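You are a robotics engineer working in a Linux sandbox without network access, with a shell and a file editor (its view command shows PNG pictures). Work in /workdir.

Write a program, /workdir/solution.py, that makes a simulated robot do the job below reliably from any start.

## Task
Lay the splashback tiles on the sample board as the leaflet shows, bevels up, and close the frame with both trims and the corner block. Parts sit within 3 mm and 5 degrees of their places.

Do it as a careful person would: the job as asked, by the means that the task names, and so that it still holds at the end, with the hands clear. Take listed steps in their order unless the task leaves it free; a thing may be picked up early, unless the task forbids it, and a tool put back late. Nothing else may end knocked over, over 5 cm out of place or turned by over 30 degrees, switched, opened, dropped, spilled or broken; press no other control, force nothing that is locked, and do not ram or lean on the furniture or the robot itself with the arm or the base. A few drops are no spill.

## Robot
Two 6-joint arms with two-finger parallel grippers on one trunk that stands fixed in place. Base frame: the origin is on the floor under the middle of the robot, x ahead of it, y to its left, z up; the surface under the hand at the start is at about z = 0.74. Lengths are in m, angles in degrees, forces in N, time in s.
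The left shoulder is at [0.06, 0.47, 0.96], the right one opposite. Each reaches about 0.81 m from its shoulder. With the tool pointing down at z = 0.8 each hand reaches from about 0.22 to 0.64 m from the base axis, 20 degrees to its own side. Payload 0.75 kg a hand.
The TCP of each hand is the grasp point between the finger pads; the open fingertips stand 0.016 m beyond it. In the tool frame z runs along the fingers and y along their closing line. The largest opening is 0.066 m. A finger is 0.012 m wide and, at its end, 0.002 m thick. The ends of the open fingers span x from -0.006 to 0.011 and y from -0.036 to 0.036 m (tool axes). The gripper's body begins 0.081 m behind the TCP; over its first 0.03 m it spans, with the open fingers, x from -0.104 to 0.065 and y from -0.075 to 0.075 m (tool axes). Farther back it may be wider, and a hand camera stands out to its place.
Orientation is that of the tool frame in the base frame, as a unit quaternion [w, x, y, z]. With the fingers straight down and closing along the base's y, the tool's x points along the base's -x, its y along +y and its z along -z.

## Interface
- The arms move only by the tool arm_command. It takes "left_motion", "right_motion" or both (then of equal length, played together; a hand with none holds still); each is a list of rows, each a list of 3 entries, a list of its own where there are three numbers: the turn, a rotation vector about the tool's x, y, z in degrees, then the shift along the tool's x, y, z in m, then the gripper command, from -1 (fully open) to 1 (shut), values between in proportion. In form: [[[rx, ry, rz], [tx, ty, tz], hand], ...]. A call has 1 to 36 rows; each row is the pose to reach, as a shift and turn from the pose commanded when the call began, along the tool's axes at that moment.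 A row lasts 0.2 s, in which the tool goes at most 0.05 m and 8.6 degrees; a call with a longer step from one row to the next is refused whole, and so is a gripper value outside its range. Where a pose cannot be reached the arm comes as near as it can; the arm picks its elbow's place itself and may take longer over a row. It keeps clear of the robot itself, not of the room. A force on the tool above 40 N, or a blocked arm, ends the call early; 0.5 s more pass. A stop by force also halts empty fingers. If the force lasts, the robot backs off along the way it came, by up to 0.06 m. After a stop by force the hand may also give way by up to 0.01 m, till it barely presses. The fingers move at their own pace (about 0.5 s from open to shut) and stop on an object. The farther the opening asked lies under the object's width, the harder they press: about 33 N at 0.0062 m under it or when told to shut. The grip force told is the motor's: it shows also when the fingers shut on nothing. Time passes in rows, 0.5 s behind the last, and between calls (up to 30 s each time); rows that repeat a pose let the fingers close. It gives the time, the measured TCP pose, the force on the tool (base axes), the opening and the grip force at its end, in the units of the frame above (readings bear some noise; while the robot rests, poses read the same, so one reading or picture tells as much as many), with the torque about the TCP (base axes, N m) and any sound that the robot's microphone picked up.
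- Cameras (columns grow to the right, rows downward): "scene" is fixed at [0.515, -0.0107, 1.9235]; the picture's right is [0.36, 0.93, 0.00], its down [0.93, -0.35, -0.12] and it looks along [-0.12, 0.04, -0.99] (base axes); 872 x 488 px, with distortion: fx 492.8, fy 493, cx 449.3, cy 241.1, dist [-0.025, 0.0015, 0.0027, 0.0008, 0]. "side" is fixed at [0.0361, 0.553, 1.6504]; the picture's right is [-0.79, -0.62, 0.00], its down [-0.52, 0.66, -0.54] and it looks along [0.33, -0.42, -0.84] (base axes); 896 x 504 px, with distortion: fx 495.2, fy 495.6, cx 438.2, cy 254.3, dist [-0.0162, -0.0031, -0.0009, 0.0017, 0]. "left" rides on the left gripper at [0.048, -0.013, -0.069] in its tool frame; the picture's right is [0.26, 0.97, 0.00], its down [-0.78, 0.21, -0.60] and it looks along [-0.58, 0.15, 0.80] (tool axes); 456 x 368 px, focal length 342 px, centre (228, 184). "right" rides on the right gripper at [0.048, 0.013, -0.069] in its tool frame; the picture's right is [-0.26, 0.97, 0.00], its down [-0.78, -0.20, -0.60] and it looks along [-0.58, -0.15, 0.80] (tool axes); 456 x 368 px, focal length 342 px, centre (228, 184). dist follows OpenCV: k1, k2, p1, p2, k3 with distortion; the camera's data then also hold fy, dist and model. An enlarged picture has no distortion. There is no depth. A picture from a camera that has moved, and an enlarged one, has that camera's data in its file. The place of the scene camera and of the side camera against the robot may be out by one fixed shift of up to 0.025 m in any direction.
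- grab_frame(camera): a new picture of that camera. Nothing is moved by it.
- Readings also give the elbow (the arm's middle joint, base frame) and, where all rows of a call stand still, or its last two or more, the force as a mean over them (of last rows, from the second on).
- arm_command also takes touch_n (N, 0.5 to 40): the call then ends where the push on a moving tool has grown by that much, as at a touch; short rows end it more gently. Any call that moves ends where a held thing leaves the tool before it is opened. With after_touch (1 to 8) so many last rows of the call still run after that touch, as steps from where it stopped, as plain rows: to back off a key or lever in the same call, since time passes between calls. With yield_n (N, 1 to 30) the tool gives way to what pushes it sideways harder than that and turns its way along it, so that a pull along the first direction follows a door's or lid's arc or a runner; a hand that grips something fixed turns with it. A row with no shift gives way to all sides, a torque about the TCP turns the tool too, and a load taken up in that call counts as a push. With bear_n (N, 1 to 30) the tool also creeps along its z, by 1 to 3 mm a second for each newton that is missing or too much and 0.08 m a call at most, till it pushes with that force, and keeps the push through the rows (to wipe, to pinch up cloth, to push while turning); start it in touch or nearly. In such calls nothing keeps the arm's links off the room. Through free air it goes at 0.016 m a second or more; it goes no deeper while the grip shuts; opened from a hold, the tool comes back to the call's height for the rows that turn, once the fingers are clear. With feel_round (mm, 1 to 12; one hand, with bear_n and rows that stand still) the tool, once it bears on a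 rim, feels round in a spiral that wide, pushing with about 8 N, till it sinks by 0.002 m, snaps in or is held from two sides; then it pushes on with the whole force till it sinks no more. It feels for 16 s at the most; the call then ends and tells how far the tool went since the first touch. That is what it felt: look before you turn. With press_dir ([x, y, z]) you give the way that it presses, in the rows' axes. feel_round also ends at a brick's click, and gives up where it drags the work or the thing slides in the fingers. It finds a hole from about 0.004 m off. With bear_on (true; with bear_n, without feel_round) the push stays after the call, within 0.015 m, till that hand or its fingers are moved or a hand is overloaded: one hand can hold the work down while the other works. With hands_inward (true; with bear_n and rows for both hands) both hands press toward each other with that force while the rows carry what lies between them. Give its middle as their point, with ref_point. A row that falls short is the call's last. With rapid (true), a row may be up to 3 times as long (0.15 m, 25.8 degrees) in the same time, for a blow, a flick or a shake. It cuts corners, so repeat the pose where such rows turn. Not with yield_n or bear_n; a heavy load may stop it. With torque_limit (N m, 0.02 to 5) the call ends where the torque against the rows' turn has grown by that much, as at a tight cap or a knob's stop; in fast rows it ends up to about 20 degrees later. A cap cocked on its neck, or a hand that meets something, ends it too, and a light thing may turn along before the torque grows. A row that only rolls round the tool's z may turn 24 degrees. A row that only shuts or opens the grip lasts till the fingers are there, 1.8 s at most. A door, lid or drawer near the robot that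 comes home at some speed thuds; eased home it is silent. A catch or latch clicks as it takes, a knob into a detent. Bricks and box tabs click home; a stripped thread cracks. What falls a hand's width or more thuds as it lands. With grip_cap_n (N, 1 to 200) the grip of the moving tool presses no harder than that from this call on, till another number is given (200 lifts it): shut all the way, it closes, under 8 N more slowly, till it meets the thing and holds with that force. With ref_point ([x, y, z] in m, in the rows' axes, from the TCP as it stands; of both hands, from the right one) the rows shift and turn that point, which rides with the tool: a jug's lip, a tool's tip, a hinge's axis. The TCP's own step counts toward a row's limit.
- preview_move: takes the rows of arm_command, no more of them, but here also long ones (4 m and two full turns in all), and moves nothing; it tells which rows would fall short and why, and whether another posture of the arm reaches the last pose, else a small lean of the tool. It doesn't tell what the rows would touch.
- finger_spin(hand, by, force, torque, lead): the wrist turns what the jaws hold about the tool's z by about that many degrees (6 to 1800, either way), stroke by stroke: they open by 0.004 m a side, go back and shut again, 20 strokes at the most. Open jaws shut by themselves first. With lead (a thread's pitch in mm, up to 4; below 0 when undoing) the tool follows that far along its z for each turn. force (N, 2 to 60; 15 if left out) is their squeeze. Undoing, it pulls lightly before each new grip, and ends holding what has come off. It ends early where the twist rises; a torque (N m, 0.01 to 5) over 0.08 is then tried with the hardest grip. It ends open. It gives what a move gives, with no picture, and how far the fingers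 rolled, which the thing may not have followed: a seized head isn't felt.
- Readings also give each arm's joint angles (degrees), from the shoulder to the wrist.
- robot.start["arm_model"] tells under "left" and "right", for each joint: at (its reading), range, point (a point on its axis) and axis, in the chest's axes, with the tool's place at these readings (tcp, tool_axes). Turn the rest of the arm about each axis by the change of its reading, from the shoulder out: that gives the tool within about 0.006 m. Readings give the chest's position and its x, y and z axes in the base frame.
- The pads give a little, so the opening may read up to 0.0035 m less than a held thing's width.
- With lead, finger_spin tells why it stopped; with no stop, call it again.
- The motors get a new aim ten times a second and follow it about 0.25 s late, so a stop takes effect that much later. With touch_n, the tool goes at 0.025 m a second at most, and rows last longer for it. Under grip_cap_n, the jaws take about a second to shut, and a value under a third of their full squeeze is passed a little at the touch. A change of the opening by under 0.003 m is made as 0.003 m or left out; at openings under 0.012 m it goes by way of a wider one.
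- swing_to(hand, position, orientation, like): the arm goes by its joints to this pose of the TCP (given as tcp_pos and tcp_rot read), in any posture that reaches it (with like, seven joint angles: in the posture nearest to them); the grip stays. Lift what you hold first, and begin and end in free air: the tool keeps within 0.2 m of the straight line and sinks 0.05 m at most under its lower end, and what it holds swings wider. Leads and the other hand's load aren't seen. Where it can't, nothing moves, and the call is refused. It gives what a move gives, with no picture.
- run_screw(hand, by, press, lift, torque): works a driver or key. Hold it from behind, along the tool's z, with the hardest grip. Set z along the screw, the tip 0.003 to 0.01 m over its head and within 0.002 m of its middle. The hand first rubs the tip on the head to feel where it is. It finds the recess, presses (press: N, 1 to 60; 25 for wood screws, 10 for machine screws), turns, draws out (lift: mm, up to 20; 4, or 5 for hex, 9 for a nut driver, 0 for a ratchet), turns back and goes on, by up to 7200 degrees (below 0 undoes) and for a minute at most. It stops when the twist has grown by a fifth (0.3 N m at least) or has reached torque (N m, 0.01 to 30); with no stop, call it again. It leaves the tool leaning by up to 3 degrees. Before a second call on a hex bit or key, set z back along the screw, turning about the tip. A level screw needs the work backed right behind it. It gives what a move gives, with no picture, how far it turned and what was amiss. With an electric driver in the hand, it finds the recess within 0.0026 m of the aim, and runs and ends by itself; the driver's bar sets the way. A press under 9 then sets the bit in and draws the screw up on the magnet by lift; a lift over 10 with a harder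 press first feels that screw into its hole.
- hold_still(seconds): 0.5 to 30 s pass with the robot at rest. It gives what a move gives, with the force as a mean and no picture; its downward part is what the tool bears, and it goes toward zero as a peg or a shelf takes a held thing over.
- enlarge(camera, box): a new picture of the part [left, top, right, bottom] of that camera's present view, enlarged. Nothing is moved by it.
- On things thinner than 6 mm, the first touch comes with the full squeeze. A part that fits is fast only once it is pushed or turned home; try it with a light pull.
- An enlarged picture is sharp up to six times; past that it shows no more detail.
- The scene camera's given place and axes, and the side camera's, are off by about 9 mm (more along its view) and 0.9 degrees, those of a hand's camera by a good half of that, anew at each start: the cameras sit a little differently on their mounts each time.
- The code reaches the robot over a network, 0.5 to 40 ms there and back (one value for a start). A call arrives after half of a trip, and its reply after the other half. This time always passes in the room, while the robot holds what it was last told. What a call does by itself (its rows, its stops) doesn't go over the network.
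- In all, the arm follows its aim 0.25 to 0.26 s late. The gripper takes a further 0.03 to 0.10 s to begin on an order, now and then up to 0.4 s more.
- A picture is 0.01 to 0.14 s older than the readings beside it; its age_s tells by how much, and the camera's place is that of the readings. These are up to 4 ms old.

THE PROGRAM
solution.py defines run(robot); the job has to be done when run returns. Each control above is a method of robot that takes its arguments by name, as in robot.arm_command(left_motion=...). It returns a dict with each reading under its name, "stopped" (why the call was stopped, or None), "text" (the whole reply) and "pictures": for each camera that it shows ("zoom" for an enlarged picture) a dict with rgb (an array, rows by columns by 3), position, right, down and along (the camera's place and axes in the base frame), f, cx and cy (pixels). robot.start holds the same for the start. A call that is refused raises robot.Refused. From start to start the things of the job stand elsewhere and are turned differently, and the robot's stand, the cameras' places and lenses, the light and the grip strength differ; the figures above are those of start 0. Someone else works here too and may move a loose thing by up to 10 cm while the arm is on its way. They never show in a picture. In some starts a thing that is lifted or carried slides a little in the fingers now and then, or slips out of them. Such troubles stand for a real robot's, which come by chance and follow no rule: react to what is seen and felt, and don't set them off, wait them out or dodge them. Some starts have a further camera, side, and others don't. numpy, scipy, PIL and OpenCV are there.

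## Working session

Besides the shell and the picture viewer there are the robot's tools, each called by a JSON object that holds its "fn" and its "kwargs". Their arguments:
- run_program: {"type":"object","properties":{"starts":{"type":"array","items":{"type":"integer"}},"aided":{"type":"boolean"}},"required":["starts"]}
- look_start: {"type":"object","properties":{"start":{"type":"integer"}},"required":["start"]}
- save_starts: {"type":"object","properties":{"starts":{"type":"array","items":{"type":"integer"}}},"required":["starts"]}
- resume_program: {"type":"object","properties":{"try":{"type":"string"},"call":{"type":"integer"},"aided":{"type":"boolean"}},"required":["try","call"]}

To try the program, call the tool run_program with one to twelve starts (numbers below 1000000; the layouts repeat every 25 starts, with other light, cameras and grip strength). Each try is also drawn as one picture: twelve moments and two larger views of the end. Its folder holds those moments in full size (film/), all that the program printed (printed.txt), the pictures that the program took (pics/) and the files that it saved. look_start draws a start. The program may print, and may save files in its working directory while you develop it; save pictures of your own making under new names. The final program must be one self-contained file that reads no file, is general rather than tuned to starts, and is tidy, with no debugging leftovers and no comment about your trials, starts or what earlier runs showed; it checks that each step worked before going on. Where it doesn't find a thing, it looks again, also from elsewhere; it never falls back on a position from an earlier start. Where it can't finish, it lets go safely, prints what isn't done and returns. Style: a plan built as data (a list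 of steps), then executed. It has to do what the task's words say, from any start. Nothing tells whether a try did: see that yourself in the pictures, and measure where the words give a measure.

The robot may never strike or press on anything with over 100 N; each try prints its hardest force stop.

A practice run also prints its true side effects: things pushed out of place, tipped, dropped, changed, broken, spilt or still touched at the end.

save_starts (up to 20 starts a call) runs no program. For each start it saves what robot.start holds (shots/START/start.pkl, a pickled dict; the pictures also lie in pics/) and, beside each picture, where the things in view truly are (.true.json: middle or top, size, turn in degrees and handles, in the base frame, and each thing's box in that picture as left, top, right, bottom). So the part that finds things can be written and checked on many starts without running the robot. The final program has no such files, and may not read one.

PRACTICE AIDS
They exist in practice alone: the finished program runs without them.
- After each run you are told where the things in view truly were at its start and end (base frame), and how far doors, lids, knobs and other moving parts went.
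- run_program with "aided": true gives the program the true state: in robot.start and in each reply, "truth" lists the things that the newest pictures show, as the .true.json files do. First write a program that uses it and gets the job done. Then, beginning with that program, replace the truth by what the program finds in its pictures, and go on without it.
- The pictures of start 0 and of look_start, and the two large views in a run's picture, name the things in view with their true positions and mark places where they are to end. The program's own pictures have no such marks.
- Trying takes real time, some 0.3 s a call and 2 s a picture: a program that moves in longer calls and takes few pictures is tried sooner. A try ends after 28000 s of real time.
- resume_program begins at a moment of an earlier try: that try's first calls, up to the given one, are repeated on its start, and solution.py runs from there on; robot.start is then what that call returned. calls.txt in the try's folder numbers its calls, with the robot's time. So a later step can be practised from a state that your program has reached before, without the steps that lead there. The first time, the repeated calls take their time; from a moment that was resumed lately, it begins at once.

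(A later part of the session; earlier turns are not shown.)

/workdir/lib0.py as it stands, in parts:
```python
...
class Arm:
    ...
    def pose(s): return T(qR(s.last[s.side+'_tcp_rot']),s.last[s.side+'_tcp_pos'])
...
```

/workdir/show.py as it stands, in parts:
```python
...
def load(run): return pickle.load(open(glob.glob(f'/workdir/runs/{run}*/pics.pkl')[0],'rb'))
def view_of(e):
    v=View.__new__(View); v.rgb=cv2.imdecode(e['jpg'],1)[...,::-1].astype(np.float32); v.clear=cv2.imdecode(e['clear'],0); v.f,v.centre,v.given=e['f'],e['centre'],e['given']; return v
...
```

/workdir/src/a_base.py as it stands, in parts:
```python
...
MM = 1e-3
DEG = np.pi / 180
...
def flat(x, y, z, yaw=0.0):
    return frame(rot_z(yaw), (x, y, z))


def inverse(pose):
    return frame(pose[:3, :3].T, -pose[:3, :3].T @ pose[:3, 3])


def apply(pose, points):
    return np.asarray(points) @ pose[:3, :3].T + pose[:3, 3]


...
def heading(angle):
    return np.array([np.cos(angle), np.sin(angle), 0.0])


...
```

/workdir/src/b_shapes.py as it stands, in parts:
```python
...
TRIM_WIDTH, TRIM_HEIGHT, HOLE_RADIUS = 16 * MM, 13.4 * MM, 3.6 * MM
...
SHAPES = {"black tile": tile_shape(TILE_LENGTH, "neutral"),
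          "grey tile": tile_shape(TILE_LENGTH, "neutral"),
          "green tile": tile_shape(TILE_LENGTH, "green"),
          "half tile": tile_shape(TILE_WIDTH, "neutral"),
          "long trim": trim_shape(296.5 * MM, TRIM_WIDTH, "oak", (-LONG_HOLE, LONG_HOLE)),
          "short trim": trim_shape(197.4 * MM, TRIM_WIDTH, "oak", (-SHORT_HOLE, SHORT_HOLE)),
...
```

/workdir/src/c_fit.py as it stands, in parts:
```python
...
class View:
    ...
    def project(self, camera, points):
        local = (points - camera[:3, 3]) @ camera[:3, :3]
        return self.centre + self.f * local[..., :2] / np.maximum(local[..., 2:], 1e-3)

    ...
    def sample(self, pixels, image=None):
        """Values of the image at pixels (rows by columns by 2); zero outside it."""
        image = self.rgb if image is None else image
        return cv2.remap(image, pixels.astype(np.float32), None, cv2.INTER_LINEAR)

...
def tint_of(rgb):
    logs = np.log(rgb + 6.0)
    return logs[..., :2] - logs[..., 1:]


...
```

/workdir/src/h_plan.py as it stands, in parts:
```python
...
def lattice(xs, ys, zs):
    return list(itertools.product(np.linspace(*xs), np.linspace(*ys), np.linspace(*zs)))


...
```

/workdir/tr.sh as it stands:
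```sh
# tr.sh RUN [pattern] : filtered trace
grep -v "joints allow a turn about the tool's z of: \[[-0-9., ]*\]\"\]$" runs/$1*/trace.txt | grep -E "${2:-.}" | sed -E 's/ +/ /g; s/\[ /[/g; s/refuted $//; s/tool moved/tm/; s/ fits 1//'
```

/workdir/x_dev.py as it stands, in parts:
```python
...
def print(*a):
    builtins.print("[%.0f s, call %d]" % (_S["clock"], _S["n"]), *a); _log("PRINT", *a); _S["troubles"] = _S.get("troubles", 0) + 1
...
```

View /workdir/v/a.jpg

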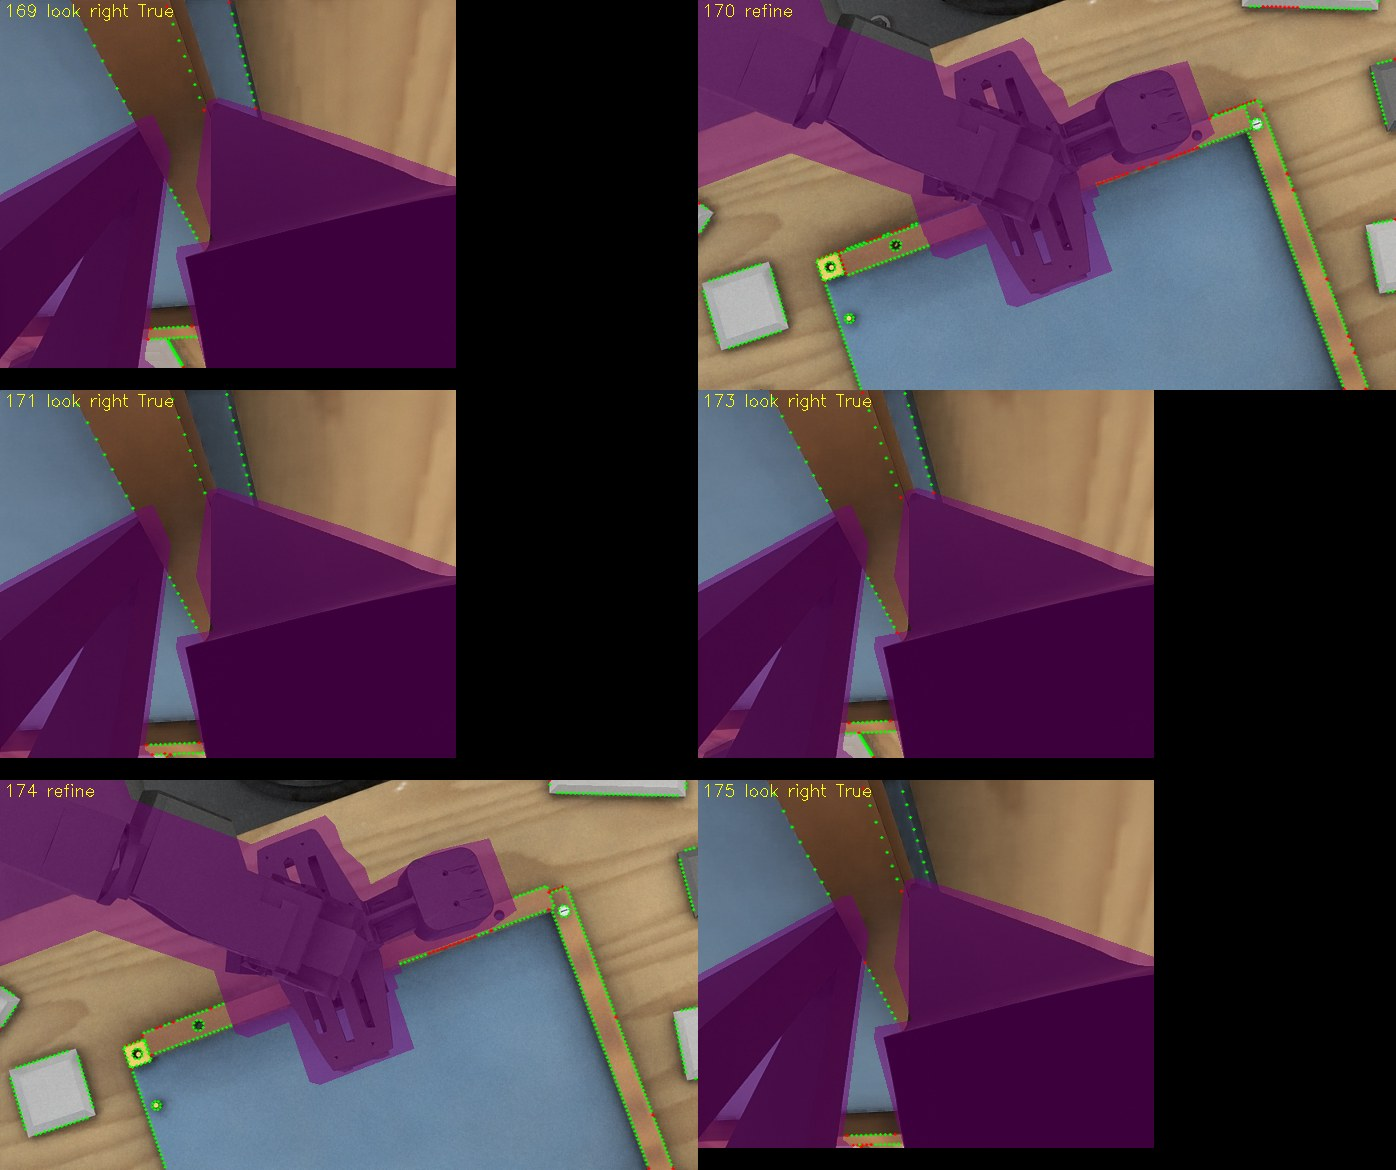

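```bash
cd /workdir && bash tr.sh 018 'EXP|refine|CARRY' | awk '$2>=650' | sed -E 's/b\(.*\| / /; s/max [0-9.]+//' | cut -c1-110 | awk '{$1="";print}' | head -44; python3 show.py 018 210 214 218 222 226 230
```

```text
 651 CARRY right short trim [610.5 -391.4 740. ] cost 0.1 tilt 0 off 0 spots 1
 661 refine#210 [-0.2 -0.5 -0. 0. -0. -0. ] slot[-0.7 -0.7 14.5]
 667 EXP short trim (0, 0) True 0.5 -0.9 -0.1) slot[-0.5 0.8 7.1] [-7.2, -4.7, 2.2]
 672 refine#214 [0.6 -0.6 0. -0. -0. 0.2] slot[5. 2.3 18.9]
 682 EXP short trim (0.7, 0) False 0.5 -0.1 -0.2) slot[1.9 1.9 12.3] [-0.8, 0.1, 10.8]
 687 refine#218 [-1.6 -0.6 -0. -0. -0. 0.2] slot[-0.1 1.4 19.7]
 690 EXP short trim (-0.7, 0) False 0.0 -0.5 -0.2) slot[-0.3 0.3 11.7] [-12.1, -7.2, 14.6]
 695 refine#222 [-1.7 -0.5 -0. -0. -0. 0.2] slot[-0.2 1. 20.2]
 698 EXP short trim (1.4, 0) False 0.8 -0.7 0.2) slot[7.8 2.6 12.2] [-10.5, -6.4, 10.6]
 703 refine#226 [-1. -0.8 -0. 0. -0. 0.1] slot[-0.3 0.9 19.1]
 709 EXP short trim (-1.4, 0) False 0.2 -0.2 0.1) slot[0.4 0.9 12.2] [-1.0, 0.7, 12.9]
 714 refine#230 [3.8 -0.7 0. 0. -0. 0. ] slot[6.3 0.6 17.6]
 724 EXP short trim (2.1, 0) False -0.0 0.4 -0.2) slot[1.2 1.2 11.9] [2.3, 1.9, 14.1]
 729 refine#234 [-0.3 -0.9 -0. 0. -0. 0.1] slot[-2.7 -1.1 18.4]
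 733 EXP short trim (-2.1, 0) True 0.3 0.3 -0.5) slot[-1. 1. 4.7] [-6.6, -5.0, 2.0]
 738 refine#238 [-1.9 -1.1 -0. 0. -0. 0.3] slot[-0.2 -0.6 16.4]
 748 EXP short trim (0, 0.8) False 0.8 0.3 0.2) slot[4.4 3.7 12.6] [-6.9, -4.8, 7.1]
 753 refine#242 [-2.2 -0.5 -0. 0. -0. 0.1] slot[0.3 0.1 20.6]
 756 EXP short trim (0, -0.8) False 0.6 0.1 -0.3) slot[4.1 2.8 12.6] [-9.6, -6.0, 9.1]
 761 refine#246 [3.9 -0.5 0. 0. -0. 0.1] slot[6.2 2.5 17.6]
 771 EXP short trim (0, 1.6) False -0.5 1.4 -0.6) slot[-1.5 2.2 10.9] [1.8, 0.9, 4.5]
 776 refine#250 [0.1 -1.4 -0. 0. -0. 0.2] slot[-0.3 -1. 19.2]
 780 EXP short trim (0, -1.6) False 0.4 3.0 0.6) slot[-0.5 -0.7 9.8] [-2.3, -1.6, 5.4]
 785 refine#254 fits 5 [0. 0. 0. 0. 0. 0.] slot[1.2 4.2 18. ]
 795 EXP short trim (0, 2.4) False 0.3 -0.2 -0.6) slot[1.5 4.9 13.4] [-1.7, -1.2, 5.7]
 800 refine#258 fits 5 [0. 0. 0. 0. 0. 0.] slot[1. 0.5 19. ]
 803 EXP short trim (0, -2.4) False 0.1 0.1 -0.4) slot[0.7 -2.9 13. ] [-8.0, -4.7, 13.5]
 808 refine#262 fits 5 [0. 0. 0. 0. 0. 0.] slot[-1.6 -1.9 16.9]
 818 EXP short trim (0, 0) False -0.0 1.5 -0.5) slot[-0.7 1.5 10.1] [1.6, 0.9, 2.8]
 823 refine#266 fits 5 [0. 0. 0. 0. 0. 0.] slot[1.3 -0.2 18.2]
 833 EXP short trim (0, 0) False -0.2 -0.9 -1.8) slot[-0.4 0.5 10.6] [-6.9, -5.3, 3.4]
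 838 refine#270 [-1.4 -1.3 -0. -0. -0. 0.1] slot[-0.2 2. 17.8]
 853 refine#274 [-1.6 -1.1 -0. -0. -0. 0.1] slot[-0.1 0.1 18.9]
 861 refine#278 [-2. -1. -0. -0. -0. 0.1] slot[-0. 0.6 19.8]
 876 refine#282 fits 5 [0. 0. 0. 0. 0. 0.] slot[0.4 1. 19.6]
 887 refine#286 fits 5 [0. 0. 0. 0. 0. 0.] slot[4. 1.4 18.1]
 902 refine#290 fits 5 [0. 0. 0. 0. 0. 0.] slot[1.7 0.4 19.6]
 909 refine#294 fits 5 [0. 0. 0. 0. 0. 0.] slot[1.5 1.6 17.4]
 917 refine#298 fits 5 [0. 0. 0. 0. 0. 0.] slot[-0.4 0.4 20.5]
 944 CARRY right short trim [503.2 -59.7 751.6] cost 0.2 tilt 12 off 0 spots 1
 955 refine#312 fits 5 [0. 0. 0. 0. 0. 0.] slot[1.7 1.8 19.3]
 965 EXP short trim (0, 0) True -0.3 0.3 -0.2) slot[-1.1 -0.4 6.9] [-1.2, -0.3, 2.0]
 970 refine#316 fits 5 [0. 0. 0. 0. 0. 0.] slot[1.5 0.2 18.3]
 978 EXP short trim (0.7, 0) False -0.0 -0.1 -0.4) slot[0.1 -0.5 10.9] [-5.7, -3.0, 11.4]
```

View /workdir/v/a.jpg

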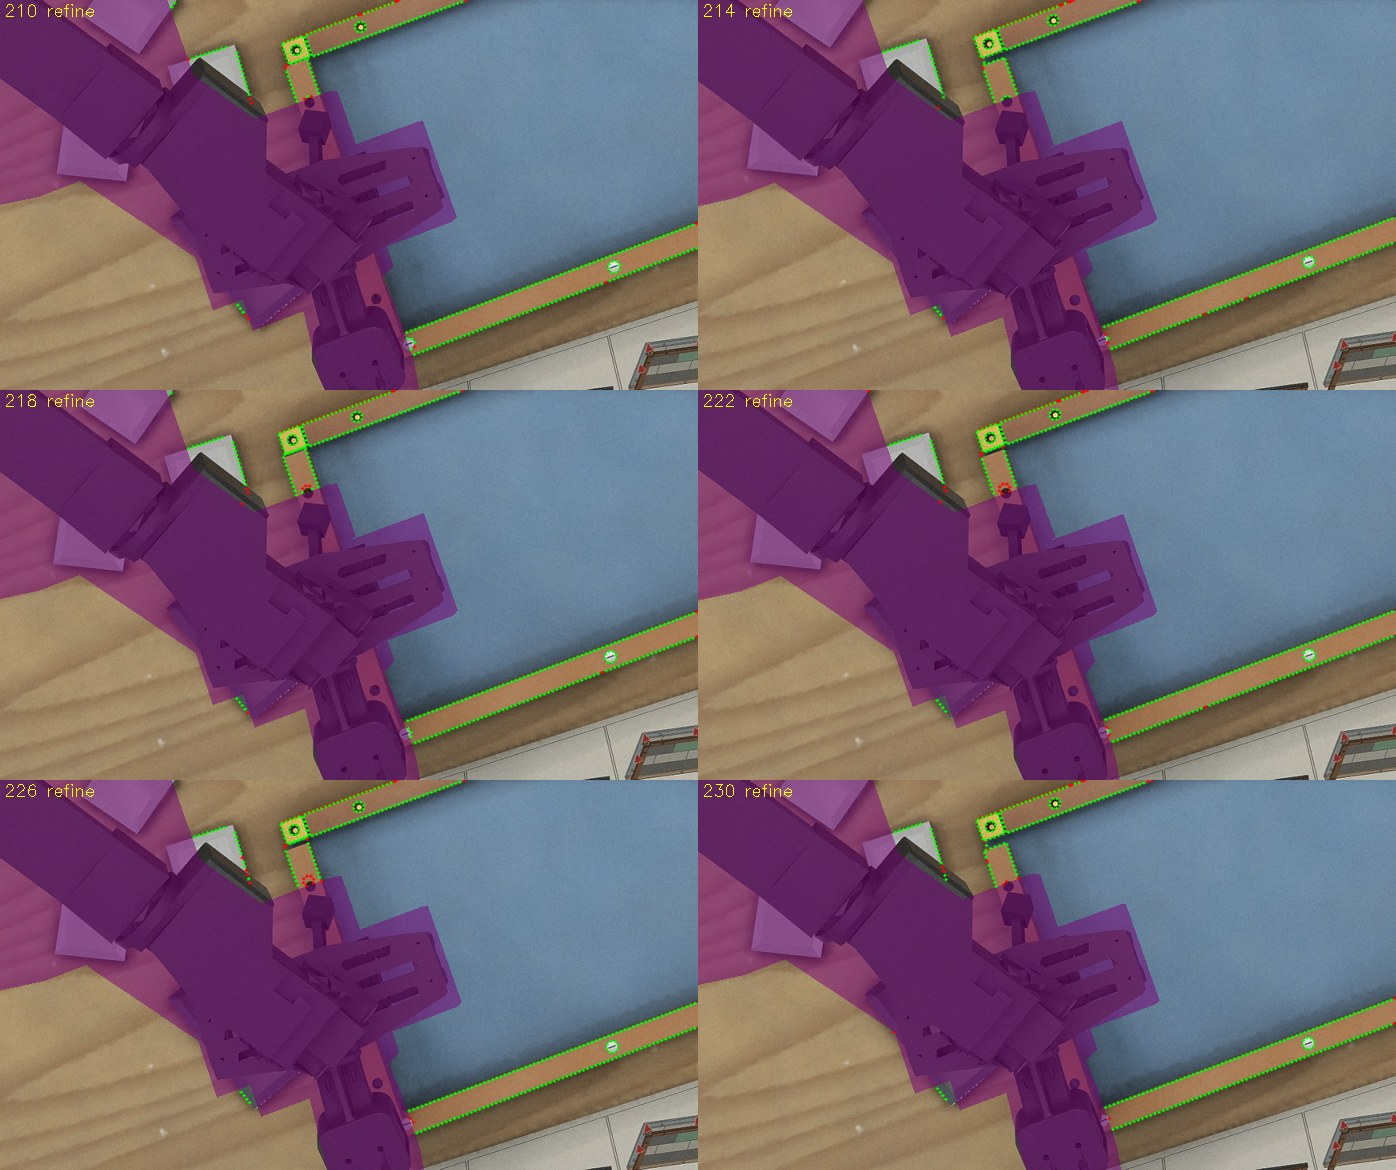

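```bash
cd /workdir && cat > t26.py <<'E'
from show import *
def find_hole(view, camera, pose):
    """The middle, in this pose's axes, of the dark disc in oak that lies near its origin; None if it is hidden."""
    offsets = np.array(lattice((-14, 14, 113), (-4, 4, 33), (0, 0, 1))) * MM
    ring = np.array([heading(a) for a in np.arange(16) * np.pi / 8])
    inner, outer, wood = (view.sample(view.project(camera, apply(pose, offsets[:, None] + ring * (HOLE_RADIUS + more * MM))))
                          for more in (-0.7, 0.7, 1.8))
    contrast = np.log((outer.sum(-1) + 20) / (inner.sum(-1) + 20))
    contrast = np.minimum(contrast, 1.0) * (tint_of(wood)[..., 0] > 0.15)
    best = np.argmax(contrast.sum(1))
    return offsets[best], (contrast[best] > 0.25).sum(), contrast[best].mean()
L=load('018')
for n,e in enumerate(L):
    if e['tag']=='refine':
        h=L[n-1]; tool=h['camera']@inverse(h['extra'][0]); kind,pose=h['after'][-1]; v=view_of(e)
        r=[find_hole(v,e['camera'],pose@flat(x,0,TRIM_HEIGHT)) for x in SHAPES[kind].holes]
        rel=inverse(tool)@pose
        P=[apply(rel,np.array((x,0,TRIM_HEIGHT))+a[0]) for x,a in zip(SHAPES[kind].holes,r)]
        if n%8<4: print(n,kind[:5],*['%s %2d %.2f'%(a[0][:2]/MM,a[1],a[2]) for a in r],'tool y of holes %.1f %.1f'%(P[0][1]/MM,P[1][1]/MM),'hand est y %.1f z %.1f yaw %.1f roll %.1f'%(rel[1,3]/MM,rel[2,3]/MM,rel[1,0]/DEG,rel[1,2]/DEG))
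E
python3 t26.py
```

```text
32 long  [0.5 0.5] 13 0.75 [11.25 -2.25]  5 0.20 tool y of holes 0.3 -2.6 hand est y -0.1 z 20.7 yaw -0.0 roll -0.7
40 long  [0.25 0.25] 16 0.85 [10.    0.25]  5 0.20 tool y of holes 0.3 -0.5 hand est y -0.0 z 20.6 yaw -0.2 roll -1.4
48 long  [0.25 0.  ] 16 0.91 [ 7.5 -1. ]  5 0.20 tool y of holes 0.3 -2.0 hand est y 0.1 z 20.4 yaw -0.3 roll -2.1
56 long  [-0.25 -0.5 ] 16 0.95 [-0.25 -0.75]  4 0.20 tool y of holes -0.4 -1.6 hand est y 0.2 z 20.3 yaw -0.3 roll -2.7
64 long  [0.   1.25] 16 0.89 [11.25  4.  ]  5 0.24 tool y of holes -0.2 3.1 hand est y -0.3 z 21.7 yaw 0.1 roll -3.7
72 long  [ 0.25 -0.75] 16 0.96 [9. 4.]  5 0.21 tool y of holes -0.9 4.1 hand est y 1.0 z 19.0 yaw 0.1 roll -4.3
80 long  [ 0.5  -0.75] 16 0.96 [10.5  4. ]  5 0.21 tool y of holes -0.5 4.1 hand est y 1.2 z 18.6 yaw -0.0 roll -4.6
88 long  [-0.25  3.  ] 15 0.82 [0.25 1.25]  8 0.38 tool y of holes 1.1 -0.0 hand est y -0.2 z 21.8 yaw 0.2 roll -5.7
96 long  [ 1. -1.] 16 0.94 [0.5 0.5] 16 0.87 tool y of holes 0.0 -0.3 hand est y 1.5 z 17.8 yaw -0.5 roll -5.8
104 long  [-0.5 -1.5] 16 0.98 [-1.    0.75]  9 0.48 tool y of holes -0.6 0.2 hand est y 1.6 z 17.4 yaw -0.4 roll -6.1
112 long  [ 0.   -1.25] 16 0.99 [-0.5  0.5] 16 0.85 tool y of holes -0.3 0.2 hand est y 1.8 z 16.9 yaw -0.3 roll -6.5
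130 long  [0.   0.75] 13 0.70 [14.  -2.5]  5 0.19 tool y of holes 0.4 -2.5 hand est y -0.1 z 23.0 yaw 0.1 roll -0.2
138 long  [0.   0.25] 14 0.77 [14. -4.]  2 0.07 tool y of holes 0.3 -4.8 hand est y -0.1 z 23.1 yaw -0.2 roll -1.0
146 long  [0. 0.] 14 0.73 [13.    0.25]  5 0.22 tool y of holes -0.2 -0.2 hand est y 0.0 z 23.0 yaw -0.1 roll -1.5
154 long  [-0.25 -0.25] 14 0.87 [2.25 0.25]  5 0.21 tool y of holes 0.0 -0.9 hand est y 0.1 z 22.9 yaw -0.4 roll -2.0
162 long  [0.25 0.75] 16 0.98 [0.   2.25] 12 0.62 tool y of holes 0.6 0.6 hand est y -0.2 z 23.6 yaw -0.4 roll -2.9
170 long  [0.   1.75] 16 0.97 [0.25 2.25] 16 0.82 tool y of holes 0.5 0.8 hand est y -0.4 z 24.2 yaw -0.1 roll -4.0
178 long  [-0.25  2.75] 16 0.97 [0.25 2.25] 16 0.90 tool y of holes 1.2 0.4 hand est y -0.5 z 24.7 yaw -0.1 roll -5.2
186 long  [ 0.25 -1.25] 16 0.95 [0. 1.] 15 0.81 tool y of holes -0.1 0.2 hand est y 1.6 z 20.2 yaw -0.5 roll -6.0
194 long  [ 0.25 -1.  ] 16 0.95 [-0.25  0.  ] 15 0.80 tool y of holes -1.1 0.6 hand est y 1.8 z 19.7 yaw 0.2 roll -6.3
202 long  [ 0.   -1.25] 16 0.96 [-0.75  0.25] 13 0.77 tool y of holes -0.5 0.0 hand est y 1.8 z 19.5 yaw -0.3 roll -6.5
210 short [0.75 0.  ] 16 0.98 [ 1.   -0.25] 16 0.94 tool y of holes -0.3 -0.3 hand est y -0.1 z 23.4 yaw 0.1 roll -0.4
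218 short [ 0.25 -0.5 ] 16 0.99 [ 0.   -0.25] 16 0.88 tool y of holes -0.6 -0.8 hand est y -0.0 z 23.5 yaw -0.2 roll -1.1
226 short [ 3.   -0.75] 16 0.95 [ 3.   -0.25] 16 0.88 tool y of holes -0.8 -0.8 hand est y 0.1 z 22.7 yaw -0.2 roll -1.7
234 short [-0.25 -0.75] 15 0.89 [-0.25  0.5 ] 11 0.47 tool y of holes -0.7 -0.5 hand est y 0.1 z 22.3 yaw -0.4 roll -2.3
242 short [2.25 0.  ] 10 0.57 [ 1.25 -0.25]  5 0.31 tool y of holes -0.8 -1.5 hand est y -0.3 z 23.2 yaw -0.2 roll -3.0
250 short [ 0.   -0.75]  8 0.46 [-4.5  1.5]  5 0.29 tool y of holes -0.1 0.3 hand est y 0.6 z 21.3 yaw -0.8 roll -3.5
258 short [-9.75  3.25]  7 0.39 [-2.25  4.  ]  1 0.05 tool y of holes 3.0 4.2 hand est y 0.9 z 20.3 yaw 0.2 roll -4.0
266 short [-4.5   1.75]  5 0.28 [-14.  -4.]  0 0.00 tool y of holes -1.1 -4.2 hand est y -0.2 z 22.9 yaw 1.1 roll -5.1
274 short [ 1.25 -0.75]  6 0.35 [-13.5   4. ]  4 0.20 tool y of holes -0.2 3.9 hand est y 1.4 z 19.0 yaw -0.3 roll -5.3
282 short [ 2.25 -0.5 ]  6 0.32 [-14.   4.]  4 0.23 tool y of holes -0.0 4.0 hand est y 1.5 z 17.8 yaw -0.2 roll -5.6
290 short [-2.75 -4.  ]  5 0.32 [-14.  -4.]  0 0.00 tool y of holes -3.5 -3.7 hand est y 1.8 z 16.9 yaw -0.1 roll -6.2
298 short [-4.5  -2.75]  5 0.31 [-14.  -4.]  0 0.00 tool y of holes -2.1 -3.6 hand est y 2.1 z 16.3 yaw -0.1 roll -7.0
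312 short [-9.75 -2.  ]  7 0.38 [0.25 0.  ]  9 0.43 tool y of holes -2.3 -0.2 hand est y -0.2 z 22.7 yaw 0.0 roll -0.2
320 short [-10.25  -1.5 ]  7 0.41 [12.5  -0.75]  7 0.30 tool y of holes -1.6 -1.6 hand est y -0.3 z 23.1 yaw -0.3 roll -1.0
328 short [-11.75  -0.25]  7 0.40 [9.75 1.25]  6 0.31 tool y of holes -0.0 -0.3 hand est y -0.2 z 23.2 yaw -0.6 roll -1.8
336 short [-14.    -2.75]  2 0.13 [2.25 4.  ]  5 0.25 tool y of holes -1.7 1.5 hand est y -0.2 z 22.8 yaw -1.3 roll -2.7
344 short [-13.75   1.25]  3 0.19 [14.    0.75]  4 0.17 tool y of holes 0.5 -1.4 hand est y -0.7 z 23.5 yaw -0.5 roll -3.5
352 short [-14.  -4.]  0 0.00 [10.25  0.5 ]  5 0.18 tool y of holes -5.4 -1.6 hand est y -0.7 z 23.7 yaw -0.2 roll -4.4
```

```bash
cd /workdir && ls && wc -l src/*.py
```

```text
__pycache__
dev_board0.py
devlib.py
e1.py
e2.py
e3.py
e4.py
ed.py
lib0.py
mk.sh
mont.py
mont2.py
pics
runs
shots
show.py
simall.sh
solution.py
src
start0
t1.py
t10.py
t11.py
t12.py
t13.py
t14.py
t15.py
t16.py
t17.py
t18.py
t19.py
t2.py
t20.py
t21.py
t22.py
t23.py
t24.py
t25.py
t26.py
t3.py
t4.py
t5.py
t6.py
t7.py
t8.py
t9.py
tr.sh
v
x1.py
x2.py
x3.py
x4.py
x_common.py
x_dev.py
x_exp.py
x_pins.py
   94 src/a_base.py
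  143 src/b_shapes.py
  222 src/c_fit.py
   72 src/d1_find.py
  230 src/d2_room.py
   73 src/e_fingers.py
   56 src/f_kin.py
  172 src/g_arm.py
  359 src/h_plan.py
  263 src/i_hands.py
  218 src/j_job.py
 1902 total
```

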